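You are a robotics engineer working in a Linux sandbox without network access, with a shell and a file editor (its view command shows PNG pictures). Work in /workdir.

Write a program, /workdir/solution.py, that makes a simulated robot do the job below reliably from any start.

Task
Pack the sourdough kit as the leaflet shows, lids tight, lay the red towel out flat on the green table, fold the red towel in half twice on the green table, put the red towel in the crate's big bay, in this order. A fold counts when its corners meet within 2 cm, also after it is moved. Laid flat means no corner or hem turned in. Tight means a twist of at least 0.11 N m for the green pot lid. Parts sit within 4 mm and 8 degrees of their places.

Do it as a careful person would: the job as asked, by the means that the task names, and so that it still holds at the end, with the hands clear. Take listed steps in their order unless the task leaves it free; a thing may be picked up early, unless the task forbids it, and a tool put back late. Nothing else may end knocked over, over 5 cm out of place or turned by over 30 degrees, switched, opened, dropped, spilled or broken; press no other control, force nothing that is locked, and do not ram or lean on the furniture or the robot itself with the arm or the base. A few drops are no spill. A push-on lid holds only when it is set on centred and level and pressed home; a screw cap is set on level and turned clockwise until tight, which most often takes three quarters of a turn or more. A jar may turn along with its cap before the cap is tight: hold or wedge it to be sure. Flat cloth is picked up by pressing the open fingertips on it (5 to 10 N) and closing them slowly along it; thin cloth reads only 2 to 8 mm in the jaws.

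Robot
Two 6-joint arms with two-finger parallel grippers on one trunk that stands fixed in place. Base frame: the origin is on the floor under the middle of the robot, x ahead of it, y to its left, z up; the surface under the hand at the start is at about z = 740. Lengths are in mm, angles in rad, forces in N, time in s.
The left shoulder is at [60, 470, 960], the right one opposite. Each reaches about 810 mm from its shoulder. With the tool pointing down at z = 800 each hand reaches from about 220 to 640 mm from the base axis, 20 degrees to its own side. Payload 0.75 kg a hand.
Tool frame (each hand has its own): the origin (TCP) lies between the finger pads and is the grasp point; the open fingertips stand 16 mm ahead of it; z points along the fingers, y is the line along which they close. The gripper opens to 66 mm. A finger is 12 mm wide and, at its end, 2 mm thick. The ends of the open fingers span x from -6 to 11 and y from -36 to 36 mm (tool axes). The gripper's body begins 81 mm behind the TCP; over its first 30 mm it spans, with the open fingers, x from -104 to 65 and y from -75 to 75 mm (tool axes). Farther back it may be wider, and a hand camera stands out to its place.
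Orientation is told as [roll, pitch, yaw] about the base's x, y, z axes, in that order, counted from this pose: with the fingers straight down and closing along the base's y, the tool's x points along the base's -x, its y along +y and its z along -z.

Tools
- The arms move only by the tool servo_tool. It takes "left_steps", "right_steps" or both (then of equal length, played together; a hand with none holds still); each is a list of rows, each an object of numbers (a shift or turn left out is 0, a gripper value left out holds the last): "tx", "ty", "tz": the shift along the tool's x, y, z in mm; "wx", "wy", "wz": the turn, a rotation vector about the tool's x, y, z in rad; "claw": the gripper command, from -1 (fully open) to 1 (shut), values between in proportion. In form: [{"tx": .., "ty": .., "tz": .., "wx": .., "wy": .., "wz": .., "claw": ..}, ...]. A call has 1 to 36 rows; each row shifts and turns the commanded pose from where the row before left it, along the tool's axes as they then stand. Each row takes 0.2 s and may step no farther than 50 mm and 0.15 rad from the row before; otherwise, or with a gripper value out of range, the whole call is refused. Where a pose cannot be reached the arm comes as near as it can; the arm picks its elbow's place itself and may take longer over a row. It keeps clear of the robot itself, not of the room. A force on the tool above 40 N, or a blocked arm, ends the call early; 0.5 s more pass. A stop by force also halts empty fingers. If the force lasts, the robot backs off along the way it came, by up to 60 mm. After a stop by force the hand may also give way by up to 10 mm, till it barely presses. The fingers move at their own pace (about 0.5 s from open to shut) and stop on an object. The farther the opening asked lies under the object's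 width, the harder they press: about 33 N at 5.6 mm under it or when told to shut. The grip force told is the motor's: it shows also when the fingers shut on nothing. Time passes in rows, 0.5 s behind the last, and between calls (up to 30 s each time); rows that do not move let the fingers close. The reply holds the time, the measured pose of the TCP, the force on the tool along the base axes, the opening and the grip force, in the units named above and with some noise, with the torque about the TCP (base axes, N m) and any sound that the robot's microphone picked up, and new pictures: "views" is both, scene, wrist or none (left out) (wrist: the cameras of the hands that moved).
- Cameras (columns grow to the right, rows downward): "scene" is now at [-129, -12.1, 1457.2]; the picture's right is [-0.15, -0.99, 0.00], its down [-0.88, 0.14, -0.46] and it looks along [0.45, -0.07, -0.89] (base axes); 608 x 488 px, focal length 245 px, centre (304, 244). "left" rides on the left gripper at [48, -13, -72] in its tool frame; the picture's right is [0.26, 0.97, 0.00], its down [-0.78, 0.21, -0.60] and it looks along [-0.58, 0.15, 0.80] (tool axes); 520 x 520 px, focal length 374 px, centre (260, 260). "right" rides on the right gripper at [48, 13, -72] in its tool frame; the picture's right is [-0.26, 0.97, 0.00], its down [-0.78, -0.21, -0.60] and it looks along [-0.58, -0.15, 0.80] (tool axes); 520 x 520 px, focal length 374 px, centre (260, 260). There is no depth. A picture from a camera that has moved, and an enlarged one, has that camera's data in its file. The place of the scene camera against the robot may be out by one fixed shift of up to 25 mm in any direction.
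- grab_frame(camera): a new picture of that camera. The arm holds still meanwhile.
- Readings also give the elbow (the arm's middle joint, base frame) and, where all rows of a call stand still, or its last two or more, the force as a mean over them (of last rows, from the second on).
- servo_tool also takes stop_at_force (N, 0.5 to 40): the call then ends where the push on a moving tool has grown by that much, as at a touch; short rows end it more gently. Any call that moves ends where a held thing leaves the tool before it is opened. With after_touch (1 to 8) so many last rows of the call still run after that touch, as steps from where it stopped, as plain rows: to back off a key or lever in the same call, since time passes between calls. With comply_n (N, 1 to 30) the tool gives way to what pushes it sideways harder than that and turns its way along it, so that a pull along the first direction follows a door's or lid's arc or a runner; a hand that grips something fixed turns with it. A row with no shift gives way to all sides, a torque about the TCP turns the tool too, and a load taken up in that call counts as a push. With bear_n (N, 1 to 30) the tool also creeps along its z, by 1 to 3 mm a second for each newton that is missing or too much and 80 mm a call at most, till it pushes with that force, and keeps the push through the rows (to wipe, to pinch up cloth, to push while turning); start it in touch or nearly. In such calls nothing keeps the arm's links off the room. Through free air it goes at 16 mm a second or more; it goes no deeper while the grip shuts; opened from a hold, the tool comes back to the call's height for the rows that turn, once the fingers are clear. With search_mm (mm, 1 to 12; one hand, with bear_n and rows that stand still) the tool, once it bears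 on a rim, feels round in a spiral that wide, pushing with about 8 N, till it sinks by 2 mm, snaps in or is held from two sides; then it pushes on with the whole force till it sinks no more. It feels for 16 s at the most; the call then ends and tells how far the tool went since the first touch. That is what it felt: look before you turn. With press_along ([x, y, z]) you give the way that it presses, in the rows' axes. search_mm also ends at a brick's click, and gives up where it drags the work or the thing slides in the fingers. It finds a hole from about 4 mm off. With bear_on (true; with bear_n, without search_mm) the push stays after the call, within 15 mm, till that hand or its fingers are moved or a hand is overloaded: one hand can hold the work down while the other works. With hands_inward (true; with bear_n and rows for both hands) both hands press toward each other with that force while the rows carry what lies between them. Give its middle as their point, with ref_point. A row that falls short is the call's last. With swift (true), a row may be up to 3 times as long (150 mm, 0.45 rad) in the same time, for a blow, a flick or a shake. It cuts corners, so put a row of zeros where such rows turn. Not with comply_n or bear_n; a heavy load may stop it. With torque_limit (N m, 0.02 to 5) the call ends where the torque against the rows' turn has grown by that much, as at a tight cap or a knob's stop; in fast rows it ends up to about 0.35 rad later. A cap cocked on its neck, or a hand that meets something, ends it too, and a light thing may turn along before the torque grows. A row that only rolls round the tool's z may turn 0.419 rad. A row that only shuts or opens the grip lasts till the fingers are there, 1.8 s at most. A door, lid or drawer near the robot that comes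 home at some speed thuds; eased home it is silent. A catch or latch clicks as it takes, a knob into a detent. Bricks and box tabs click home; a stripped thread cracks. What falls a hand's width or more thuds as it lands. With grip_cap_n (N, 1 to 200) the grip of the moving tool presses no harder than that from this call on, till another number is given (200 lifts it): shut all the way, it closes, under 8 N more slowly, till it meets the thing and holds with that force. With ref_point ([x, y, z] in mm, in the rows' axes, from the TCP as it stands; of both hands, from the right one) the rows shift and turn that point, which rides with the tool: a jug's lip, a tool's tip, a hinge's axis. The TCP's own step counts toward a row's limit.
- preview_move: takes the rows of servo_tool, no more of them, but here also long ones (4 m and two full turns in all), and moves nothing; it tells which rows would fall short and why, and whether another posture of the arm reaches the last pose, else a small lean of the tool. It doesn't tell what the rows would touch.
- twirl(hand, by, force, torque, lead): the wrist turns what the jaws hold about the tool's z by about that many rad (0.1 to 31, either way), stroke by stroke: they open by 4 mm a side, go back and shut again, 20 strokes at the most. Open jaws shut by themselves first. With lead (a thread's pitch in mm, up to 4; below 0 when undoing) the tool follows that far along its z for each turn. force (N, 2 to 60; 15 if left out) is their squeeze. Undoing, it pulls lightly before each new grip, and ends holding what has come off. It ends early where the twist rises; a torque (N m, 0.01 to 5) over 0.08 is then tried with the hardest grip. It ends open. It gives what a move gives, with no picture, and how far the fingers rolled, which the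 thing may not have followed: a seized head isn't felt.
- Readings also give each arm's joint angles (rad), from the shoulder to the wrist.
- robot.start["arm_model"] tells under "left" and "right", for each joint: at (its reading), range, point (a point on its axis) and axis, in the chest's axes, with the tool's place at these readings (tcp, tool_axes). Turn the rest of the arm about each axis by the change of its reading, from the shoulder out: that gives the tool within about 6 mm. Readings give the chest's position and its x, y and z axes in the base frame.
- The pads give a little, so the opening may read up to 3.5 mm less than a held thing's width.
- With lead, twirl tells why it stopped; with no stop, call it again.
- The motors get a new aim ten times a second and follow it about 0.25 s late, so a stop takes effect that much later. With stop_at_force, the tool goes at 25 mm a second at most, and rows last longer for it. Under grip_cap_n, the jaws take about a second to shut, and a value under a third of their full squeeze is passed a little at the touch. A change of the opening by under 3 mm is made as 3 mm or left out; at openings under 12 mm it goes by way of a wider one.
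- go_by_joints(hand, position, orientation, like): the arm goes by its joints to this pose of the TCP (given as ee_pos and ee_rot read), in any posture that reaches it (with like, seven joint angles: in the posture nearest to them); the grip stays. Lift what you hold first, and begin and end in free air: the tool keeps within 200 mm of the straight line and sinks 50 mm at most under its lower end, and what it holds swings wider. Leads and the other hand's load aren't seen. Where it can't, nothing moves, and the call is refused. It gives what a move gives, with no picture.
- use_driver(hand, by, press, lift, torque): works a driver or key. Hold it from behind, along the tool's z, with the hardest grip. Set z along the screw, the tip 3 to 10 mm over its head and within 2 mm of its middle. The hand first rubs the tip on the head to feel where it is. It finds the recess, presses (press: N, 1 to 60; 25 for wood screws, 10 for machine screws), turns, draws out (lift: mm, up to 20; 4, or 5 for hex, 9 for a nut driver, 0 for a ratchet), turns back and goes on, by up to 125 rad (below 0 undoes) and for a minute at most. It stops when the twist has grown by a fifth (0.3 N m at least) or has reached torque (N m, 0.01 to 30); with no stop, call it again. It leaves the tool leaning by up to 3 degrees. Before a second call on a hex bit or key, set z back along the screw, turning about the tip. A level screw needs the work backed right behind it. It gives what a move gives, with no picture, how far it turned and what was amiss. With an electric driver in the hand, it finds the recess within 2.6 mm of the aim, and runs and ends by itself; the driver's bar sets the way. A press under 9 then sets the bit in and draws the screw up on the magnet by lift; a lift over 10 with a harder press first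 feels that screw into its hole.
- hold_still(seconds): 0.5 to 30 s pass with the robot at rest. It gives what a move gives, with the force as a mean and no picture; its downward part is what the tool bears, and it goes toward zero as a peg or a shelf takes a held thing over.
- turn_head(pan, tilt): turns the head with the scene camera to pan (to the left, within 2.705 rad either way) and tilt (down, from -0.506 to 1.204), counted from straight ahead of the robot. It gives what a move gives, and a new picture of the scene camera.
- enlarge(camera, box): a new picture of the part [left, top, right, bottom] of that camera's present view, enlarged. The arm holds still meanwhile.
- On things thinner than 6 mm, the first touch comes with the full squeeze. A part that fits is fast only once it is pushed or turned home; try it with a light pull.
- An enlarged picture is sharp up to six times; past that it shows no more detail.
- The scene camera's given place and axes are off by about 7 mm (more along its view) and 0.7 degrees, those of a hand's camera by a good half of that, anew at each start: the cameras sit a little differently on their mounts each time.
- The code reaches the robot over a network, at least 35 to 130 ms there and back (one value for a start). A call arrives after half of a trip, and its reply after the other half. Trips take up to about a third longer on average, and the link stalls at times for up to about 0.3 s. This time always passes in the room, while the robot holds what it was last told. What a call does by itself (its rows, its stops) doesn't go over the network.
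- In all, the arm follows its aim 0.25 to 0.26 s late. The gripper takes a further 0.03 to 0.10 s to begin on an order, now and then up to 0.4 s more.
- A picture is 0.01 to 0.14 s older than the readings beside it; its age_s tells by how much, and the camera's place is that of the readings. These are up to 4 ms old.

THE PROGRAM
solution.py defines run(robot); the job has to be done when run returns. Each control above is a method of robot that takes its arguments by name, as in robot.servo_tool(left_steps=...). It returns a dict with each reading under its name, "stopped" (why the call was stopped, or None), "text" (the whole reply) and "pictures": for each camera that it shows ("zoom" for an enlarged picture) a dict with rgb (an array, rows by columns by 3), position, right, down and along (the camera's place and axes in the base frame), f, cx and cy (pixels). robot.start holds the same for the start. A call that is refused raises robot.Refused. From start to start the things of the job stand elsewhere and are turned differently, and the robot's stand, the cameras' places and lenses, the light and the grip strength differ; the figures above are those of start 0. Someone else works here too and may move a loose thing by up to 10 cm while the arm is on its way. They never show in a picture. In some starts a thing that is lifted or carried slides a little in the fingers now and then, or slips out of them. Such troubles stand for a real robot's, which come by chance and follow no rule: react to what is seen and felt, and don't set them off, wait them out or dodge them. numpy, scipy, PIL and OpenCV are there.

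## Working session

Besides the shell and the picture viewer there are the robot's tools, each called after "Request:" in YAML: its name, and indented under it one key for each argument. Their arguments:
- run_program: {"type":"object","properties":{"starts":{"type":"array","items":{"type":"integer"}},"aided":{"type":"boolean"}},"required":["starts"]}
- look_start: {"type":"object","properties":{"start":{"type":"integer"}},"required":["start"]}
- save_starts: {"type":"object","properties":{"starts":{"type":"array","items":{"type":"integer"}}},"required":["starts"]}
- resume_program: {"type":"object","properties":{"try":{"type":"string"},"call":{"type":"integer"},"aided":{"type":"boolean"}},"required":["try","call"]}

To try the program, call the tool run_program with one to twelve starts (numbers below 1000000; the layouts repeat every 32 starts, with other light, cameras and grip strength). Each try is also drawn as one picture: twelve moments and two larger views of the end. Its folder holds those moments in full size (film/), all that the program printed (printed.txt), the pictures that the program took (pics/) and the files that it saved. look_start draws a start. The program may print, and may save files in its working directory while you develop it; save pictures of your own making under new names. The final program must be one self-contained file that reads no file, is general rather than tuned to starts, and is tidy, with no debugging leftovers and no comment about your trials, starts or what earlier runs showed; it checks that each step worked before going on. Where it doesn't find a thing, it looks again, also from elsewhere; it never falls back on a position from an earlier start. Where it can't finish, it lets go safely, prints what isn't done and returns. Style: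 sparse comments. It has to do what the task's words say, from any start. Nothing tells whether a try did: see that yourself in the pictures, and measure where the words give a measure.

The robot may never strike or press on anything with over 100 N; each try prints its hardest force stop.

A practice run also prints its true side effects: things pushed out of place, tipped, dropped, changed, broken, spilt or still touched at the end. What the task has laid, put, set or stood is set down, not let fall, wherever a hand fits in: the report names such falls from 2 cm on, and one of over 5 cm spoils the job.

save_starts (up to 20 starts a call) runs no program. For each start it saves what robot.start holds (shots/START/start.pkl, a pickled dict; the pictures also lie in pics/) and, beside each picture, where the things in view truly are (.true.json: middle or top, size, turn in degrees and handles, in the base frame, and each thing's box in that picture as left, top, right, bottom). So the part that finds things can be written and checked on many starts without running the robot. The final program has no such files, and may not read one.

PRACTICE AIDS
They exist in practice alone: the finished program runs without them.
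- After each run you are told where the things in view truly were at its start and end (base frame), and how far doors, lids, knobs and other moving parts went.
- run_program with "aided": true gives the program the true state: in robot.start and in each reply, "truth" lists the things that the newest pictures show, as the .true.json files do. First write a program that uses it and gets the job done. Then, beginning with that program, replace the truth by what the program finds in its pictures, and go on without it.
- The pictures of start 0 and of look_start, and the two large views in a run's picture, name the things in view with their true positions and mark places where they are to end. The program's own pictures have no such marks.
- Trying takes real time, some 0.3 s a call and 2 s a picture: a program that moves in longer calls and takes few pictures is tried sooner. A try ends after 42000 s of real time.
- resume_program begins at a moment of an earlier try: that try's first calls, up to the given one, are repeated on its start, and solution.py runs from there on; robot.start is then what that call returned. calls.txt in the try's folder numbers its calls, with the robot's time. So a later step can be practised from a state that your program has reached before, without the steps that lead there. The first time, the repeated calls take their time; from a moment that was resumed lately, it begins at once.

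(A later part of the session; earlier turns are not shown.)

```bash
cd /workdir && cat src/75_fold.py
```

```text
# ---------------------------------------------------------------- handling the towel

GAPE = 50.0
ONE_LAYER, TWO_LAYERS = 0.8, 4.0  # the least widths of fresh pinches
Grasp = collections.namedtuple('Grasp', 'point way play')  # the fingers close along way, give or take play degrees


def tip_grasp(tip):
    """A pinch with the outer fingertip just inside the tip; at a true corner it closes across the long hem."""
    if tip.hem is None:
        return Grasp(tip.point - (GAPE / 2 + 10) * tip.out, -tip.out, 40 if tip.angle < 75 * DEG else 90)
    side = -np.sqrt(2) * tip.out - tip.hem
    way = unit(side + 0.18 * tip.hem)
    return Grasp(tip.point + 14 * tip.hem + 6 * side + GAPE / 2 * way, way, 20)


def limb(arm, T):
    """Points of the hand and the forearm."""
    q = arm.joints(T)
    elbow = arm.shoulder + spin(q[0] * Z) @ spin(q[1] * Y) @ UPPER
    core = np.vstack([np.linspace(carry(T, -110 * Z), wrist(T), 4), np.linspace(wrist(T), elbow, 10)])
    return np.vstack([carry(T, hand_points(GAPE))] + [core + 35 * way for way in (X, Y, Z, -X, -Y, -Z)])


class Hands:
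    """Pinches, carries and lets go of cloth."""

    def __init__(self, rig, scene):
        self.rig, self.scene = rig, scene
        self.holding = []  # the latest last

    def span(self):
        return norm(self.holding[0].tip - self.holding[-1].tip)

    def move(self, *legs, speed=210.0, rest=0):
        arrived = self.rig.go(*legs, speed=speed, rest=rest, touching=len(legs[0]) > 1)
        log('  moved', arrived, [(arm.side, arm.miss(T), arm.width, int(180 - tilt(T) / DEG), self.rig.reply[arm.side + '_ft_force']) for arm, T in legs[-1].items()])  #DBG
        if not arrived:
            self.jaws(self.holding, [0])
        if any(arm.width < ONE_LAYER for arm in self.holding):
            raise Trouble('the towel slipped out of the fingers')
        if not arrived:
            self.rig.go(legs[-1], speed=speed / 2)

    def jaws(self, arms, widths, shifts=None):
        """Takes the fingers through the widths, briskly if the hands shift meanwhile; tells whether they got to the end."""
        rows = {arm: [{'claw': float(1 - 2 * width / OPEN)} for width in widths] for arm in arms}
        for arm, shift in (shifts or {}).items():
            path = [shifted(arm.aim, (k + 1) / len(widths) * shift) for k in range(len(widths))]
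            for row, step in zip(rows[arm], arm.rows(path)):
                row.update(step)
        return self.rig.play(rows)

    def bear(self, poses, force):
        self.rig.follow({arm: arm.path(shifted(T, 8 * Z), 90) + arm.path(arm.pressing(force, T), 70, shifted(T, 8 * Z))
                         for arm, T in poses.items()}, touching=True)

    def approach(self, poses, gape):
        self.jaws(poses, [gape])
        Relief(self.scene, 'towel').travel({arm: shifted(T, 40 * Z) for arm, T in poses.items()}, 0)

    def level(self):
        """Touches the table with each fingertip, to learn at which roll both bear alike."""
        relief, poses, heights = Relief(self.scene), {}, []
        for arm in self.rig.arms:
            spots = [pose([x, arm.sign * y, TABLE], downward(-arm.sign * 60 * DEG)) @ pose(-TIP)
                     for x in range(350, 540, 30) for y in range(120, 440, 30) if abs(arm.sign * y - self.scene.table.foot[1]) < 540]
            poses[arm] = min(spots, key=lambda T: relief.cost(arm, shifted(T, Z), hand_points(OPEN)))
        self.jaws(poses, [OPEN])
        relief.travel({arm: shifted(T, 20 * Z) for arm, T in poses.items()}, 0)
        for side in (1, -1):
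            tip = TIP + side * (OPEN / 2 + 2) * Y
            self.bear({arm: T @ pose(tip, spin(side * 3 * DEG * X)) @ pose(-tip) for arm, T in poses.items()}, 9)
            heights.append([carry(arm.tool, tip)[2] for arm in poses])
        for arm, roll in zip(poses, np.subtract(*heights) / (OPEN + 4)):
            log('level', arm.side, '%.2f' % (roll / DEG), heights, arm.tip)  #DBG
            arm.correct_roll(roll * (abs(roll) < 1.5 * DEG))
        self.withdraw(poses, 130)

    def gather(self, poses, ways, gape, force):
        """The outer fingertips gather the cloth along the ways, or with no way both do, slowly."""
        shut = {arm: shifted(T, gape / 2 * ways[arm]) for arm, T in poses.items()}
        for _ in range(3):
            shifts = {arm: gape / 2 * ways[arm] for arm in poses if ways[arm].any()}
            self.bear({arm: shifted(T, -shifts.get(arm, 0)) for arm, T in shut.items()}, force)
            if self.jaws(poses, np.linspace(gape, 0, 2 + int(gape / (5 if shifts else 9)))[1:], shifts):
                break
            gape = max(arm.width for arm in poses)
        else:
            self.jaws(poses, [0])
        for arm, T in shut.items(): log('pinch', arm.side, carry(T, TIP), 'lean %.0f' % (180 - tilt(T) / DEG), arm.miss(T), arm.width, gape, force)  #DBG
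        return shut

    def pinch(self, poses, ways, gape, doubled=False):
        """Tells whether all hands caught cloth. To catch both layers of doubled cloth takes a firmer push."""
        shut = self.gather(poses, ways, gape, 20 if doubled else 9)
        for force in (23, 26):
            thin = {arm: T for arm, T in poses.items() if doubled and arm.width < TWO_LAYERS}
            if thin:
                self.jaws(thin, np.linspace(12, gape, 4))
                self.gather(thin, ways, gape, force)
        caught = all(arm.width > (0.6 * TWO_LAYERS if doubled else ONE_LAYER) for arm in poses)
        self.rig.go({arm: shifted(T, 12 * Z) for arm, T in shut.items()}, speed=50)
        self.holding += poses
        return caught

    def smooth_out(self, poses, ways, gape, pull=0):
        """Opens the fingers while they bear down, the outer ones against the ways, which spreads the pleats again.

        Before that they draw the cloth between the hands taut by pull."""
        self.bear(poses, 6)
        if pull:
            self.rig.follow({arm: arm.path(arm.pressing(6, shifted(T, -pull * ways[arm])), 40, arm.aim)
                             for arm, T in poses.items()}, touching=True)
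            log('  pulled', pull, [(arm.side, arm.miss(T)) for arm, T in poses.items()])  #DBG
        self.jaws(poses, np.linspace(12, gape, 6), {arm: -(gape / 2 + 4) * way for arm, way in ways.items()})
        log('  smoothed', [(arm.side, arm.miss(T), arm.width) for arm, T in poses.items()])  #DBG
        self.withdraw(poses)

    def slip_off(self, way, by=18):
        """The leading fingers open a little, and the others tip the pleat over that way."""
        self.jaws(self.holding, (12, 16, 16), {arm: 5 * way for arm in self.holding})
        self.rig.go({arm: shifted(arm.tool, 9 * Z) for arm in self.holding})
        self.jaws(self.holding, (20, 25, 30), {arm: (by + 7) * way for arm in self.holding})
        self.jaws(self.holding, (30, 30, GAPE), {arm: 40 * Z for arm in self.holding})
        self.withdraw(self.holding)

    def let_go(self, arms):
        """Lowers what these hands hold, and opens them there."""
        relief, goals = Relief(self.scene, 'towel'), {}
        for arm in set(arms) & set(self.holding):
            room = -relief.depths(carry(arm.tool, hand_points(GAPE)))[2]
            if room > 30:
                goals[arm] = reaching(arm, arm.tip - (room - 15) * Z, arm.tool[:3, :3])
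        if goals:
            self.rig.go(goals)
        self.jaws(arms, [GAPE])
        self.withdraw(arms)

    def withdraw(self, arms, rise=20):
        self.holding = [arm for arm in self.holding if arm not in arms]
        raised = {arm: shifted(arm.tool, rise * Z) for arm in arms}
        self.rig.go(raised, {arm: T @ pose(-40 * Z) for arm, T in raised.items()}, speed=130)
        self.rig.park(arms)

    def recover(self):
        """Takes away the hands that hold nothing."""
        self.holding = [arm for arm in self.holding if arm.width > ONE_LAYER]
        empty = [arm for arm in self.rig.arms if arm not in self.holding]
        if empty:
            self.let_go(empty)


class Drape:
    """The towel as both hands hold it on a line, with cloth that long hanging from them.

    The line is given by its middle and by the bearing across it, away from the robot."""

    def __init__(self, hands, length, edge=0, gape=GAPE, doubled=False):
        self.hands, self.arms, self.gape, self.doubled = hands, hands.rig.arms, gape, doubled
        self.length, self.drop, self.edge = length, length + 12, edge
        self.middle = self.angle = self.span = None

    def poses(self, middle, angle, wider=0):
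        along = heading(angle + np.pi / 2)
        return {arm: self.hand(arm, middle + arm.sign * (self.span / 2 + wider) * along, middle, angle) for arm in self.arms}

    def hand(self, arm, point, middle, angle):
        """Close together the hands lean apart, the far-reaching one more. On the table the fingertips stay level."""
        lean = np.interp(self.span, (170, 290), (1, 0)) * (26 - arm.sign * np.clip(middle[1] / 20, -9, 9) * np.cos(angle))
        yaw = angle - arm.sign * np.pi / 2
        R = spin(5 * DEG * self.edge * heading(angle - np.pi / 2)) @ downward(yaw, lean * DEG)
        if point[2] < TABLE + 4:
            return reaching(arm, point, R, 0, yaw + np.pi * (np.cos(yaw - arm.radial(point)) < 0), 0.88)
        spare = -30 * heading(angle) * (point[2] < TABLE + 60 and np.cos(angle - arm.radial(point)) < 0)
        return shifted(reaching(arm, point + spare, R), -spare)

    def ways(self):
        return {arm: self.edge * heading(self.angle) for arm in self.arms}

    def approach(self, left, right):
        self.middle, self.span = np.r_[(left + right)[:2] / 2, TABLE + 2], max(norm(left - right), 130)
        self.angle = bearing(np.cross(left - right, Z))
        self.hands.approach(self.poses(self.middle + 30 * Z, self.angle, 30 * (self.span < 250)), self.gape)

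    def pick_up(self):
        poses, ways = self.poses(self.middle, self.angle), self.ways()
        self.hands.move({arm: shifted(T, 35 * Z) for arm, T in poses.items()}, speed=120)
        held = self.hands.pinch(poses, ways, self.gape, self.doubled)
        left, right = (carry(poses[arm], TIP) + self.gape / 2 * ways[arm] for arm in self.arms)
        self.middle, self.span = (left + right) / 2 + 12 * Z, norm(left - right)
        if held:
            self.span *= 1.022
            self.sweep(self.middle, self.angle, *[(0.3 * z * self.edge, z) for z in (70, self.drop + 40)])
        else:
            self.smooth_out()
        return held

    def sweep(self, origin, angle, *offsets, speed=150, rest=0):
        """Takes the line through places given by how far they lie behind and above the origin."""
        legs = []
        for behind, above in offsets:
            middle = origin + behind * heading(angle) + above * Z
            count = int(max(norm(middle - self.middle) / (0.2 * speed), abs(angle - self.angle) / 0.09)) + 2
            legs += list(map(self.poses, np.linspace(self.middle, middle, count), np.linspace(self.angle, angle, count)))[1:]
            self.middle, self.angle = middle, angle
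        self.hands.move(*legs, speed=240, rest=rest)

    def comb(self):
        """Draws the hanging cloth over the edge of the plate, so that all its hems curl away from the robot."""
        drop, back = self.drop, 10 * np.sqrt(self.drop - 25)
        snap(self.hands.rig, 'lifted')  #DBG
        self.sweep(np.array([PLATE[0], 0, PLATE[1]]), 0, (50, drop - 55), (-back, drop - 50), (20 - back, drop + 15), (90, drop + 15))

    def lay(self, end, angle, lead, edge=NEAR):
        """Lays the cloth down toward the end, where that edge is to be.

        It lands too far off by lead and is drawn up low over the ground, which makes all its layers taut."""
        drop = self.drop
        landing = [(drop - 22, drop + 55), (drop, drop + 40), (drop, drop + 7), (drop - 55, drop - 25),
                   (.45 * drop - 5, .63 * drop), (.18 * drop - 5, .33 * drop), (10, 24), (-2, 8), (-lead, 7)]
        landing = np.add(landing, (lead, 0)) * (edge, 1)
        self.sweep(end, angle, landing[0])
        self.sweep(end, angle, *landing[1:3], speed=100, rest=2)
        snap(self.hands.rig, 'hung')  #DBG
        self.sweep(end, angle, *landing[3:], speed=120)
        snap(self.hands.rig, 'laid')  #DBG

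    def draw_over(self, wall, angle, floor):
        """Hangs the cloth behind a wall, given by its foot on that side, and lays it on the floor in front of it.

        The wall turns the ends of all layers back before they land, so that none tucks under."""
        drop, down = self.drop, floor - wall[2]
        self.sweep(wall, angle, (-30, drop + 50), (40, drop + 45))
        self.sweep(wall, angle, (40, drop - 3), speed=100, rest=1)
        snap(self.hands.rig, 'hung')  #DBG
        arc = np.array([(-.06, .98), (-.25, .92), (-.43, .72), (-.6, .48), (-.77, .26), (-.92, .11)]) * drop
        self.sweep(wall, angle, *arc[:3], speed=90); snap(self.hands.rig, 'over'); arc = arc[3:]  #DBG
        self.sweep(wall, angle, *arc, (-drop - 6, down + 7), (-drop - 20, down + 6), speed=90)
        snap(self.hands.rig, 'laid', ['left'])  #DBG

    def smooth_out(self):
        self.span -= 4
        self.hands.smooth_out(self.poses(np.r_[self.middle[:2], TABLE + 2], self.angle), self.ways(), self.gape)


class Sheet(Drape):
    """The open towel, held by the corners of its near or its far edge. Far out the hands lean off the leaflet."""

    turned_over = False

    def hand(self, arm, point, middle, angle):
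        yaw = angle + arm.sign * self.edge * (135 if self.turned_over else 45) * DEG
        toward = yaw if self.edge == FAR and not self.turned_over else None
        return reaching(arm, point, downward(yaw), np.interp(point[0], (430, 520), (0, 22)), toward)

    def ways(self):
        return {arm: self.edge * heading(self.angle - arm.sign * self.edge * 45 * DEG) for arm in self.arms}

    def stretch(self):
        """Moves the hands apart till the hem holds them back."""
        while self.span < min(self.hands.span() + 8, LONG - 60):
            self.span += 12
            self.sweep(self.middle, self.angle, (0, 0))
        log('stretched', self.span, self.hands.span())  #DBG
        self.span = self.hands.span() + 2


class Folder:
    """Works in a lane of the table to the left of the crate; its origin is the middle of the flat towel's near hem."""

    def __init__(self, rig, scene):
        self.rig, self.scene, self.hands = rig, scene, Hands(rig, scene)

    @property
    def origin(self):
        crate = carry(self.scene.crate.T, CRATE_CORNERS)[:, 1].max()
        return np.array([max(self.scene.table.foot[0] - 340, 268), np.clip(crate + 245, 30, 120), TABLE])

    def picture(self):
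        lane = self.origin + [[-25, -400, 0], [-25, 400, 0], [480, 0, 0]]
        return self.rig.overview(np.vstack([lane, GRID[self.scene.towel > 0]]), 1040)

    def look(self, height=2):
        return Outline(self.picture(), TABLE + height)

    def pinching(self, arm, grasp, relief):
        """The cost and the tool pose of the best way to make that pinch."""
        others = [cKDTree(limb(other, other.tool)) for other in self.hands.holding if other is not arm]
        options = []
        for half, off in itertools.product((-90, 90), range(-grasp.play, grasp.play + 1, 10)):
            yaw = bearing(grasp.way) + (half + off) * DEG
            for least in (0, 14, 28):
                T = reaching(arm, grasp.point, downward(yaw), least, yaw)
                cost = relief.cost(arm, shifted(T, 6 * Z), hand_points(GAPE), 35) / 3 + abs(off) + (180 - tilt(T) / DEG) / 2
                cramped = any(arm.strain(shifted(T, side * OPEN / 2 * T[:3, 1] - 12 * Z)) > 0.95 for side in (1, -1))
                astride = relief.depths(carry(T, np.linspace(TIP - OPEN / 2 * Y, TIP + OPEN / 2 * Y, 12)))[2] > 10
                if cost < np.inf and not cramped and not astride and all(other.query(limb(arm, T))[0].min() > 20 for other in others):
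                    options.append((cost + 15 * abs(wrap(yaw - arm.radial(grasp.point))), T))
                    break
        return min(options, key=first, default=(np.inf, None))

    def pinch(self, plan):
        """Pinches the towel where plan(outline) says, farther in after each miss."""
        relief = Relief(self.scene, 'towel')
        for gape in (GAPE, GAPE + 8, OPEN):
            poses, ways = {}, {}
            for arm, grasp in plan(self.look()).items():
                point = grasp.point + 0.7 * (gape - GAPE) * grasp.way
                cost, poses[arm] = self.pinching(arm, grasp._replace(point=point), relief)
                if cost == np.inf:
                    raise Trouble('the towel cannot be reached')
                ways[arm] = poses[arm][:3, 1] * np.sign(poses[arm][:3, 1] @ grasp.way)
            self.hands.approach(poses, gape)
            if self.hands.pinch(poses, ways, gape):
                return
            self.hands.let_go(poses)
        raise Trouble('the fingers miss the towel')

    def first_grip(self, outline):
        """The handiest tip."""
        relief = Relief(self.scene, 'towel')
        tips = sorted(outline.tips, key=lambda tip: tip.angle)[:3]
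        tips += [outline.extreme(way)._replace(angle=np.pi, hem=None) for way in (Y, -Y, -X)]
        middle = outline.points.mean(0)
        tips += [Tip((middle + point) / 2 - 35 * X, -X, 2 * np.pi, None) for point in (middle, *outline.middles())]
        _, arm, tip = min(((self.pinching(arm, tip_grasp(tip), relief)[0] / 3 + tip.angle / DEG + 30 * (tip.hem is None)
                            + 100 * (tip.point[0] < 265), arm, tip) for arm in self.rig.arms for tip in tips), key=first)
        return {arm: tip_grasp(tip)}

    def regrip(self, outline):
        """A hand takes the trailing corner on its side: the free hand, or else the one with the older grip.

        Where the towel hangs by a diagonal, that hand holds on toward which the corner's long hem runs."""
        holding = self.hands.holding
        arm, keeper = sorted(self.rig.arms, key=lambda arm: arm is holding[-1])
        if arm in holding:
            if self.hands.span() < LONG and outline.lies_open():
                return self.hands.let_go(self.rig.arms)
            if self.hands.span() > LONG:
                hems = {arm: outline.trailing(arm).hem for arm in (arm, keeper)}
                arm = next((arm for arm, hem in hems.items() if hem is not None and hem[1] * arm.sign < 0), arm)
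            self.hands.let_go([arm])
            if outline.area < 0.38:
                return
        self.pinch(lambda outline: {arm: tip_grasp(outline.trailing(arm))})

    def hanging(self, x, ys, z, least=0):
        return {arm: reaching(arm, np.array([x, y, TABLE + max(z, 15)]), downward(-arm.sign * 50 * DEG), least)
                for arm, y in ys.items()}

    def stretch(self):
        """Moves the hands apart till the towel holds them back; returns their places across the lane."""
        middle, span = self.origin[1], max(self.hands.span(), 200)
        while span < 520:
            self.hands.move(self.hanging(430, {arm: middle + arm.sign * span / 2 for arm in self.rig.arms}, 420))
            if self.hands.span() < span - 8:
                break
            span += 20
        log('span', span, self.hands.span())  #DBG
        return {arm: middle + arm.sign * (self.hands.span() / 2 + 1) for arm in self.rig.arms}

    def hanging_length(self):
        try:
            outline, top = self.look(), self.hands.holding[0].tip
        except Trouble:
            return 200  # too short to hang into the picture
        eye, lowest = outline.view.eye, outline.extreme(-X).point
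        bottom = eye + (lowest - eye) * (top[0] - 8 - eye[0]) / (lowest[0] - eye[0])
        log('length', top[2] - bottom[2], top)  #DBG
        return np.clip(top[2] - bottom[2], 150, 490)

    def trail(self):
        """Lets the towel hang and draws it away over the table, so that its lowest part trails toward the robot."""
        holding, self.scene.towel[:] = self.hands.holding, 0
        top = max(arm.tip[2] for arm in holding) + 60
        self.hands.move({arm: reaching(arm, np.r_[arm.tip[:2], top], arm.tool[:3, :3]) for arm in holding})
        if len(holding) == 1:
            lanes = [{holding[0]: holding[0].sign * y} for y in (70, 0, 0, 40, 130)]
            self.hands.move(self.hanging(390, lanes.pop(0), 540), rest=3)
        else:
            lanes = [self.stretch()] * 4
        length = self.hanging_length()
        self.hands.move(self.hanging(232, lanes[0], length + 35), rest=3)
        self.hands.move(*[self.hanging(x, ys, length + z, 24)
                          for (x, z), ys in zip(((240, 15), (410, -65), (583, -290)), lanes[1:])], speed=160)

    def lift(self, drape, plan, height=2):
        """Lifts the towel by the two points that plan(outline, deeper) gives, farther in after each miss."""
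        for deeper in (0, 2, 4, 6):
            outline = self.look(height)
            drape.approach(*plan(outline, deeper))
            if outline.has_moved(self.picture()):
                log('MOVED')  #DBG
                self.rig.park()
            elif drape.pick_up():
                return drape
        raise Trouble('the fingers miss the towel')

    def spread(self, outline, held, edge):
        """Lifts the towel by the corners of one edge and lays it out so that they form that or the other edge."""
        def plan(outline, deeper):
            left, right = (tip.point for tip in outline.ends(held))
            along = (26 + deeper) * unit(left - right)
            return np.array([left - along, right + along]) + held * np.cross(along, Z)

        depth = SHORT if held == edge else np.clip(outline.sides[1::2].max(), SHORT - 50, SHORT)
        sheet = self.lift(Sheet(self.hands, depth - 44, held), plan)
        if outline.hem(held)[0] < LONG - 12:
            sheet.stretch()
        sheet.turned_over = held != edge
        if edge == NEAR:
            sheet.comb()
        sheet.lay(self.origin + (44 if edge == NEAR else depth - 44) * X, 0, 5, edge)
        if sheet.turned_over:
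            self.hands.let_go(self.rig.arms)
        else:
            sheet.smooth_out()

    def iron(self, outline, corners, pull=0, height=2):
        """Strokes flat a corner for each hand: the inner fingertip pins the cloth, the outer one skims over it."""
        relief, poses, ways = Relief(self.scene, 'towel'), {}, {}
        for k in corners:
            arm, corner, lack = self.rig.arms[k < 2], outline.corners[k], outline.lacks()[k]
            way = unit(outline.corners.mean(0) - corner)
            inside = np.clip(lack + max(44, lack + 8), 56, 130)
            cost, T = self.pinching(arm, Grasp(corner + (inside - 35) * way, way, 30), relief)
            if cost < np.inf and all(norm(gap(T, other)[:3]) > 220 for other in poses.values()):
                ways[arm] = way = unit(T[:3, 1] * (T[:3, 1] @ way))
                poses[arm] = pose(corner + inside * way, spin(3 * DEG * np.cross(Z, way)) @ T[:3, :3]) @ pose(-TIP)
        if not poses:
            return outline
        self.hands.approach(poses, 0)
        self.hands.smooth_out(poses, ways, 62, pull * (len(poses) == 2))
        return self.look(height)

    def smooth(self, outline, landed):
        """Irons the corners of the edge that landed last; a towel in shape is drawn taut and ironed crosswise."""
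        if not outline.measures(LONG, SHORT, 32):
            return self.iron(outline, [k for k in ((0, 3) if landed == NEAR else (1, 2)) if outline.ears()[k]])
        for pair in ([0, 2], [1, 3]):
            slack = np.hypot(LONG, SHORT) - norm(np.subtract(*outline.corners[pair]))
            lacks = outline.lacks()
            outline = self.iron(outline, pair, np.clip(slack / 2, 0, 12) + 5)
            outline = self.iron(outline, [k for k in pair if outline.ears()[k] and outline.lacks()[k] < lacks[k] - 5])
        return outline

    def neaten(self, outline):
        """Lifts the open towel by the edge that landed last and lays it out anew; tells whether it got flat.

        A corner that ironing does not bring out is tucked under, so the towel is then turned over."""
        landed = NEAR
        for rounds_left in reversed(range(8)):
            outline = self.smooth(outline, landed)
            length = outline.hem(landed)[0]
            log('NEATEN', landed, outline.ears(), outline.is_whole(NEAR), outline.is_whole(FAR), '%.0f' % length, outline.is_flat())  #DBG
            if outline.is_flat() or not rounds_left or outline.area < 0.55 or length < 0.7 * LONG:
                return outline.is_flat()
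            edge = NEAR if outline.ears().any() and length > LONG - 60 else landed
            log('SPREAD', 'N' if landed == NEAR else 'X' if edge == NEAR else 'F')  #DBG
            self.spread(outline, landed, edge)
            outline, landed = self.look(), -edge

    def flatten(self, deadline):
        blind = 0
        while self.rig.reply['time_s'] < deadline and blind < 4:
            try:
                outline = self.look()
                if self.hands.holding:
                    self.regrip(outline)
                elif outline.lies_open() and self.neaten(outline):
                    return
                else:
                    self.pinch(self.first_grip)
                blind = 0
            except Trouble as trouble:
                log('TROUBLE', trouble)  #DBG
                self.hands.recover()
                if not self.hands.holding:
                    self.scene.survey()
                    blind += 1
            while self.hands.holding:
                try:
                    self.trail()
                    break
                except Trouble as trouble:
                    log('TROUBLE', trouble)  #DBG
                    self.hands.let_go(sorted(self.hands.holding, key=lambda arm: arm.width)[:1])
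        raise Trouble('the towel does not lie flat')

    def take_off_crate(self):
        """Moves the towel to the lane if it lies in or on the crate."""
        if (footprint(carry(self.scene.crate.T, 0.9 * CRATE_CORNERS)) * self.scene.towel > 0).sum() > 200:
            self.pinch(self.first_grip)
            arm = self.hands.holding[0]
            way = (min(arm.tip[0], 480), arm.tip[1], 200), (380, 0, 400), (400, 110, 200)
            self.hands.move(*[self.hanging(x, {arm: y}, z) for x, y, z in way])
            self.hands.let_go([arm])
            self.scene.survey()

    def halve(self, drape, sides, margins, offset):
        """Lifts the towel by the middles of two sides, so that both halves hang.

        The half that will lie below goes round the fingertips, so it is given more length by the offset."""
        def plan(outline, deeper):
            left, right = outline.middles()[sides]
            along = unit(left - right)
            return np.array([left - (margins[0] + deeper) * along, right + margins[1] * along]) + offset * np.cross(along, Z)

        return self.lift(drape, plan, 3)

    def fold_lengthwise(self):
        """Leaves the doubled towel aslant, so that each hand reaches the middle of one long side."""
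        x, angle = max(self.origin[0] + 52, 355), 25 * DEG
        drape = self.halve(Drape(self.hands, (SHORT - GAPE) / 2), [3, 1], (18, 18), 6)
        drape.comb()
        drape.lay(np.array([x, 0.4 * x - 17, TABLE]) + GAPE / 2 * heading(angle), angle, 15)
        self.hands.slip_off(-heading(angle))
        outline = self.iron(self.look(4), [1, 2], height=4)
        log('fold1', np.int32(outline.stripe_depths(*outline.corners[[1, 2]])))  #DBG
        if not outline.measures(LONG, SHORT / 2 - 2, 15):
            raise Trouble('the first fold is uneven')

    def fold_across(self):
        """Lands the halves on the table over the crate's end wall."""
        C = self.scene.crate.T
        wall = carry(C, (22, 192.5, Crate.FLOOR))
        angle = min(bearing(C[:3, 0]), (wall[0] - 402) / 204) - np.pi / 2
        drape = self.halve(Drape(self.hands, (LONG - GAPE) / 2, doubled=True), [2, 0], (24, 12), 4)
        snap(self.rig, 'lifted')  #DBG
        drape.draw_over(wall, angle, TABLE)
        self.hands.slip_off(-heading(angle))
        if not self.look(8).measures(LONG / 2 - 5, SHORT / 2, 28):
            raise Trouble('the second fold is uneven')

    def stow(self):
        """Takes the folded towel by its last fold and draws it into the bay over the far wall."""
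        def plan(outline, deeper):
            left, right = outline.corners[[2, 3]]
            along = unit(left - right)
            return np.array([left - 26 * along, right + 16 * along]) + (7 + deeper) * np.cross(along, Z)

        crate = self.scene.crate
        angle = bearing(crate.T[:3, 0])
        drape = self.lift(Drape(self.hands, LONG / 2 - 38, NEAR, 62), plan, 10)
        snap(self.rig, 'lifted')  #DBG
        drape.draw_over(carry(crate.T, (123.5, 76, 0)), angle, TABLE + Crate.FLOOR)
        self.hands.slip_off(-heading(angle), 12)
        self.scene.survey()
        outline = self.look(12)
        inside = (np.abs(carry(inverse(crate.T), outline.points) - Crate.BAY) < 135).all()
        if not inside or not outline.measures(SHORT / 2 - 8, LONG / 2 - 18, 38):
            raise Trouble('the towel does not lie folded in the bay')
```

```bash
cd /workdir && cat src/70_towel.py && cat dev/dbg.py && cat dev/x9.py && cat seg.sh pics.sh
```

```text
# ---------------------------------------------------------------- seeing the towel

LONG, SHORT = 393.0, 353.0
STRIPES = 34.0  # their distance from the long hems
NEAR, FAR = 1, -1
Tip = collections.namedtuple('Tip', 'point out angle hem')


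def quadrangle(points):
    """The near right, far right, far left and near left corner, from a line fitted to each side."""
    box = np.c_[cv2.boxPoints(cv2.minAreaRect(np.float32(points[:, :2]))), points[:4, 2]]
    box = box[np.argsort([bearing(corner - box.mean(0)) for corner in box])]
    lines = []
    for a, b in zip(np.roll(box, 1, 0), box):
        along, inward = unit(b - a), np.cross(Z, unit(b - a))
        s, depth = (points - a) @ along, (points - a) @ inward
        near = (np.abs(s / norm(b - a) - 0.5) < 0.38) & (depth < 0.4 * depth.max())
        slope, offset = stats.siegelslopes(depth[near], s[near]) if near.sum() > 20 else (0, 0)
        normal = inward - slope * along
        lines.append(np.r_[normal[:2], -offset - normal @ a])
    meets = np.cross(lines, np.roll(lines, -1, 0))
    return np.c_[meets[:, :2] / meets[:, 2:], box[:, 2]]


class Outline:
    """The towel's outline in a scene picture, cast on the plane at z, and its pointed places."""

    def __init__(self, view, z=TABLE + 2):
        self.red = red = morph(view.tint('red') > 0.5, cv2.MORPH_OPEN, 1)
        pale = (view.tint('table') < 0.3) & (view.rgb[..., 1] > 0.9 * np.median(view.rgb[..., 1]))
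        self.view, self.stripes = view, np.float32(pale & ~red & morph(red, cv2.MORPH_CLOSE, 14))
        patches = blobs(morph(red | (self.stripes > 0), cv2.MORPH_CLOSE, 4), 3000)
        if not patches:
            raise Trouble('the towel is not in view')
        pixels = max(cv2.findContours(np.uint8(patches[0]), cv2.RETR_EXTERNAL, cv2.CHAIN_APPROX_NONE)[0], key=len)
        points = ndimage.gaussian_filter1d(view.onto(pixels[:, 0], z), 1.5, axis=0, mode='wrap')
        run = np.r_[0, np.cumsum(norm(np.diff(points, axis=0), axis=1))]
        self.points = np.stack([np.interp(np.arange(0, run[-1], 2.0), run, column) for column in points.T], 1)
        self.area = cv2.contourArea(np.float32(self.points[:, :2])) / (LONG * SHORT)
        self.corners = quadrangle(self.points)
        self.sides = norm(self.corners - np.roll(self.corners, 1, 0), axis=1)  # near, right, far, left
        before, after = (unit(np.roll(self.points, 18 * way, 0) - np.roll(self.points, 3 * way, 0)) for way in (1, -1))
        angles = np.arctan2(np.cross(after, before)[:, 2], (before * after).sum(1)) % (2 * np.pi)
        bulge = self.points - ndimage.gaussian_filter1d(self.points, 8, axis=0, mode='wrap')
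        height = norm(bulge, axis=1) * (angles < 140 * DEG)
        peaks = (height > 2) & (height == ndimage.maximum_filter1d(height, 25, mode='wrap'))
        self.tips = [self.tip(k, -unit(before[k] + after[k]), angles[k]) for k in np.flatnonzero(peaks)]
        show_outline(view, self)  #DBG

    def tip(self, k, out, angle):
        """The stripes run beside the long hem, so they end in the other edge of a true corner."""
        inside = np.roll(self.points, -k, 0) - 9 * out
        before, after = (sample(self.stripes, self.view.project(inside[way * np.arange(4, 23)])).mean() for way in (-1, 1))
        is_corner = abs(before - after) > 0.15 and 60 * DEG < angle < 125 * DEG
        hem = spin(np.sign(before - after) * 135 * DEG * Z) @ out if is_corner else None
        return Tip(self.points[k] + 1.5 * out, out, angle, hem)

    def extreme(self, way):
        """The tip that sticks out farthest that way."""
        point = self.points[(self.points @ way).argmax()]
        close = self.points[norm(self.points - point, axis=1) < 45]
        return min([tip for tip in self.tips if norm(tip.point - point) < 25]
                   + [Tip(point, unit(point - close.mean(0)), np.pi, None)], key=lambda tip: tip.angle)

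    def trailing(self, arm):
        return self.extreme(unit([-1, 0.45 * arm.sign, 0]))

    def ends(self, edge):
        """The left and the right tip of the near or the far edge."""
        return [self.extreme(unit([-edge, side, 0])) for side in (1, -1)]

    def middles(self):
        """The places on the near, right, far and left side that lie halfway between the very tips of the corners."""
        before, after = (unit(self.corners - np.roll(self.corners, way, 0)) for way in (1, -1))
        tips = np.array([self.points[far > far.max() - 3].mean(0) for far in unit(before + after) @ self.points.T])
        halfway = (tips + np.roll(tips, 1, 0)) / 2
        edge = self.points[cKDTree(self.points).query(halfway, 21)[1]].mean(1)
        return edge + ((halfway - edge) * before).sum(1, keepdims=True) * before

    def has_moved(self, view):
        return (morph(view.tint('red') > 0.5, cv2.MORPH_OPEN, 2) & ~morph(self.red, cv2.MORPH_DILATE, 6)).sum() > 800

    def stripe_depths(self, left, right):
        """How far the stripes lie behind the edge between the two points, at places along it; 0 where none show."""
        edge = self.points[cKDTree(self.points).query(np.linspace(left, right, 16)[1:-1])[1]]
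        depths = np.arange(0, 80, 2.0)
        marks = sample(self.stripes, self.view.project(edge[:, None] + depths[:, None] * np.cross(unit(left - right), Z)))
        return (marks.sum(1) > 3) * (marks @ depths) / (marks.sum(1) + 1e-6)

    def hem(self, edge):
        """The length of that edge, and the depths of the stripes behind it."""
        left, right = (tip.point for tip in self.ends(edge)[::edge])
        return norm(left - right), self.stripe_depths(left, right)

    def lies_open(self):
        """Whether it is spread with a long hem toward the robot, turned in or not."""
        left, right = (tip.point for tip in self.ends(NEAR))
        length, depths = self.hem(NEAR)
        return self.area > 0.55 and length > max(0.7 * LONG, 2.4 * abs(left[0] - right[0])) and (depths > 0).mean() > 0.7

    def is_whole(self, edge):
        """Whether that edge is a long hem in its full length."""
        length, depths = self.hem(edge)
        return abs(length - LONG) < 18 and (np.abs(depths - STRIPES) < 9).mean() > 0.75

    def lacks(self):
        """How far the cloth stays short of each corner."""
        return cKDTree(self.points).query(self.corners)[0]

    def ears(self):
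        """Which corners are turned in."""
        tips = [self.extreme(unit(corner - self.corners.mean(0))) for corner in self.corners]
        return np.array([tip.angle for tip in tips]) / DEG + self.lacks() > 122

    def flaw(self):
        """How far it strays from a four-sided shape."""
        sides = np.vstack([np.linspace(a, b, 30) for a, b in zip(np.roll(self.corners, 1, 0), self.corners)])
        return cKDTree(self.points).query(sides)[0].max()

    def measures(self, width, depth, tolerance):
        return np.abs(self.sides - (width, depth, width, depth)).max() < tolerance

    def is_flat(self):
        return (self.measures(LONG, SHORT + 3, 15) and self.flaw() < 15 and not self.ears().any()
                and self.is_whole(NEAR) and self.is_whole(FAR))
def draw(view, things, others=(), scale=1):
    I = cv2.resize(np.uint8(view.rgb[..., ::-1] * (0.6 + 0.4 * view.clear[..., None])), None, fx=scale, fy=scale, interpolation=cv2.INTER_CUBIC)
    for t in things:
        if t.T is None: continue
        P, u, n = trace(view, t, others)
        if len(P) < 2: continue
        o, s = probe(view, t.tint, u, n, 2)
        for a, oo, ss in zip(u, o, s):
            cv2.circle(I, tuple(int(x) for x in ((a + .5) * scale - .5) * 16), 14, (255, 255, 0) if ss > .3 and abs(oo) < 1.5 else (0, 0, 255), -1, cv2.LINE_AA, 4)
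    return I


import sys as _sys, pickle as _pickle, time as _time, os as _os
np.set_printoptions(precision=1, suppress=True, linewidth=220)
DBG = {'n': 0, 'truth': {}, 't': 0, 'out': None, 'log': None, 'offline': False, 't0': _time.time()}
TRUE_NAMES = {'crate': 'sourdough kit crate', 'green pot': 'starter pot', 'yellow pot': 'flour pot', 'purple pot': 'seed pot', 'blue pot': 'salt pot', 'brush': 'round flour brush',
              'scraper': 'small bowl scraper', 'green lid': 'green pot lid', 'yellow lid': 'yellow pot lid', 'purple lid': 'purple pot lid', 'blue lid': 'blue pot lid'}
def tw(g): return g * [1, 1, 1, 1 / DEG, 1 / DEG, 1 / DEG]
def log(*a):
    if DBG['offline']: return print(*a)
    if DBG['out'] is None: DBG['out'] = open('out.txt', 'w', buffering=1)
    print(f"{DBG['n']} {DBG['t']:.0f}s", *a, file=DBG['out'])
def record(name, k, r):
    DBG['n'] += 1; DBG['t'] = r.get('time_s', DBG['t'])
    for t in r.get('truth') or []: DBG['truth'][t['name']] = t
    if DBG['offline']: return
    if DBG['log'] is None: DBG['log'] = open('log.pkl', 'wb')
    _pickle.dump((name, k, {a: b for a, b in r.items() if a != 'pictures'}, _time.time() - DBG['t0']), DBG['log']); DBG['log'].flush()
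    odd = {a: b for a, b in r.items() if not a.startswith(('left_', 'right_', 'chest', 'head')) and 'joints allow' not in a and 'times; it has' not in a and a != 'taken' and not a.startswith(('stops so', 'stopped in')) and a not in ('pictures', 'text', 'truth', 'time_s') and b is not None}
    if odd: log('  !', name, odd)
def show(tag, view, things=(), others=()):
    if not DBG['offline']: cv2.imwrite(f"d{DBG['n']:04d}_{tag}.jpg", draw(view, things, others))
def truth(thing, raw=False):
    t = DBG['truth'].get(TRUE_NAMES.get(thing.name, thing.name))
    if raw: return log('  RAW', t)
    if t and thing.T is not None:
        log('  TRUE', thing.name, t['centre'], 'tilt', t['tilt'], 'yaw', t['yaw'], 'est-true', thing.middle - t['centre'] - DBG.get('gauge', 0), 'tilt %.1f' % (tilt(thing.T) / DEG), 'yaw %.1f' % (bearing(thing.T[:3, 0]) / DEG), {k: v for k, v in t.items() if k not in ('name', 'centre', 'size', 'yaw', 'tilt', 'foot_top_z')})
def gauge(scene):
    t = DBG['truth'].get('green table')
    if t: DBG['gauge'] = scene.table.foot - t['top']; log('gauge', DBG['gauge'])
def seated(packer, part):
    t = DBG['truth'].get(TRUE_NAMES.get(part.name, part.name)); c = DBG['truth'].get('sourdough kit crate')
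    if t and c:
        C = standing(c['centre'], bearing(packer.scene.crate.T[:3, 0]))
        log('  SEAT', part.name, np.array(t['centre']) - carry(C @ part.seat, part.height / 2 * Z), 'tilt', t['tilt'], 'yaw', t['yaw'], 'z', t['foot_top_z'], 'crate', c['centre'][:2], c['yaw'], 'F', packer.rig.reply['right_ft_force'])
def snap(rig, tag, cams=()):
    if DBG['offline']: return
    u = rig.head.project(np.array([470, 60, 830.]))
    rgb = rig.call('enlarge', camera='scene', box=[u[0] - 115, u[1] - 92, u[0] + 115, u[1] + 92])['pictures']['zoom']['rgb']
    cv2.imwrite(f"s{DBG['n']:04d}_{tag}.jpg", np.asarray(rgb)[..., ::-1])
    cloth(tag)
    for c in cams:
        cv2.imwrite(f"s{DBG['n']:04d}_{tag}_{c}.jpg", np.asarray(rig.call('grab_frame', camera=c)['pictures'][c]['rgb'])[..., ::-1])
def cloth(tag=''):
    t = DBG['truth'].get('red towel')
    if t: log('  CLOTH', tag, np.int32(t['own_corners']).tolist(), t['lies_open'], t['top_z'], {k: v for k, v in t.items() if k not in ('name', 'centre', 'corners', 'own_corners', 'lies_open', 'top_z', 'box')})
def show_outline(view, o):
    if DBG['offline']: return
    I = np.uint8(view.rgb[..., ::-1]).copy()
    for p in view.project(o.points[::3]): cv2.circle(I, tuple(map(int, p)), 1, (255, 255, 0), -1)
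    for t in o.tips:
        a, b = view.project(np.array([t.point, t.point + 25 * t.out]))
        cv2.line(I, tuple(map(int, a)), tuple(map(int, b)), (0, 255, 255), 2); cv2.putText(I, '%.0f' % (t.angle / DEG), tuple(map(int, b)), 0, .7, (0, 255, 255), 2)
        if t.hem is not None: cv2.line(I, tuple(map(int, a)), tuple(map(int, view.project(t.point + 45 * t.hem))), (255, 0, 0), 3)
    I = cv2.copyMakeBorder(I, 0, 0, 0, max(660 - I.shape[1], 0), 0)
    x = int(np.clip(view.project(o.points).mean(0)[0] - 330, 0, I.shape[1] - 660))
    cv2.imwrite(f"s{DBG['n']:04d}_look.jpg", I[:, x:x + 660])
    log('  look', 'area %.3f flaw %.1f' % (o.area, o.flaw()), o.sides, np.int32(o.corners[:, :2]).tolist(), [(np.int32(t.point[:2]).tolist(), int(t.angle / DEG)) for t in o.tips]); cloth()
    _pickle.dump((cv2.imencode('.png', np.uint8(view.rgb + .5))[1], view.T, view.f, view.centre + .5, DBG['truth'].get('red towel'), DBG.get('gauge')), open(f"v{DBG['n']:04d}.pkl", 'wb'))
def checkpoint(scene, tag, **more):
    rig = scene.rig
    st = dict(arms=[{k: v for k, v in vars(a).items() if k not in ('rig', 'load')} for a in rig.arms], head=(rig.head.T, rig.head.f, rig.head.centre + .5, rig.head.size),
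              things={t.name: t.T for t in [scene.table, scene.crate, scene.rest] + scene.parts}, packed=[t.name for t in scene.packed], towel=scene.towel, leaflet=scene.leaflet, more=more, gauge=DBG.get('gauge', 0))
    _pickle.dump(st, open(f"ck_{DBG['n']:04d}_{tag}.pkl", 'wb')); log('CHECKPOINT', tag)
def restore(robot):
    import base64, zlib
    S = _pickle.loads(zlib.decompress(base64.b64decode(STATE)))
    now = robot.hold_still(seconds=0.5)['time_s']; st = S[min(S, key=lambda t: abs(t + 0.7 - now))]; log('RESUME', st['more']['name'], now)
    rig = Rig.__new__(Rig); rig.robot, rig.reply, rig.sounds = robot, robot.start, ''
    rig.arms = rig.left, rig.right = Arm.__new__(Arm), Arm.__new__(Arm)
    for a, d in zip(rig.arms, st['arms']): vars(a).update(d, rig=rig, load=None)
    T, f, c, size = st['head']; rig.head = View(np.zeros((size[1], size[0], 3)), T, f, c)
    rig.call('hold_still', seconds=0.5)
    s = Scene(rig)
    for t in [s.table, s.crate, s.rest] + s.parts: t.T = st['things'][t.name]
    s.packed = [t for t in s.parts if t.name in st['packed']]; s.towel, s.leaflet = st['towel'], st['leaflet']; DBG['gauge'] = st['gauge']
    return rig, s, st['more']
def run(robot):
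    global TWO_LAYERS
    rig, s, more = restore(robot); f = Folder(rig, s); p = Packer(rig, s)
    s.pots, s.lids, s.packed = [], [], [s.scraper, s.brush]
    s.survey = lambda *a: None; TWO_LAYERS = 1; P0 = robot.P.copy()
    def sp(h, e): f.spread(f.look(), h, e); robot.P[:] = P0
    extra = [lambda h=h, e=e: sp(h, e) for h, e in ((NEAR, NEAR), (FAR, FAR), (FAR, NEAR))]
    def fetch(): s.crate.T = standing((506, -262), 20 * DEG); s.follow_crate()
    def off(): s.towel[:] = 20 * footprint(robot.P); f.take_off_crate()
    for step in [f.hands.level] + extra + [lambda: f.flatten(robot.t + 200), f.fold_lengthwise, fetch, f.fold_across, f.stow, off]:
        log('STEP', step.__name__)
        try: step()
        except Trouble as e: log('TROUBLE', e)
# seg.sh run_start from to [width]
grep -vE "lower|  find" runs/$1/out.txt | awk -v a=$2 -v b=$3 '$1+0>=a && $1+0<=b' | sed "s/  */ /g; s/\.0\([],]\)/\1/g; s/'//g; s/ {}//" | cut -c1-${4:-200}
# pics.sh run_start from to
ls runs/$1/s[0-9]*.jpg | awk -v a=$2 -v b=$3 -F'/s' '{n=$NF+0; if(n>=a && n<=b) print $0}'
```

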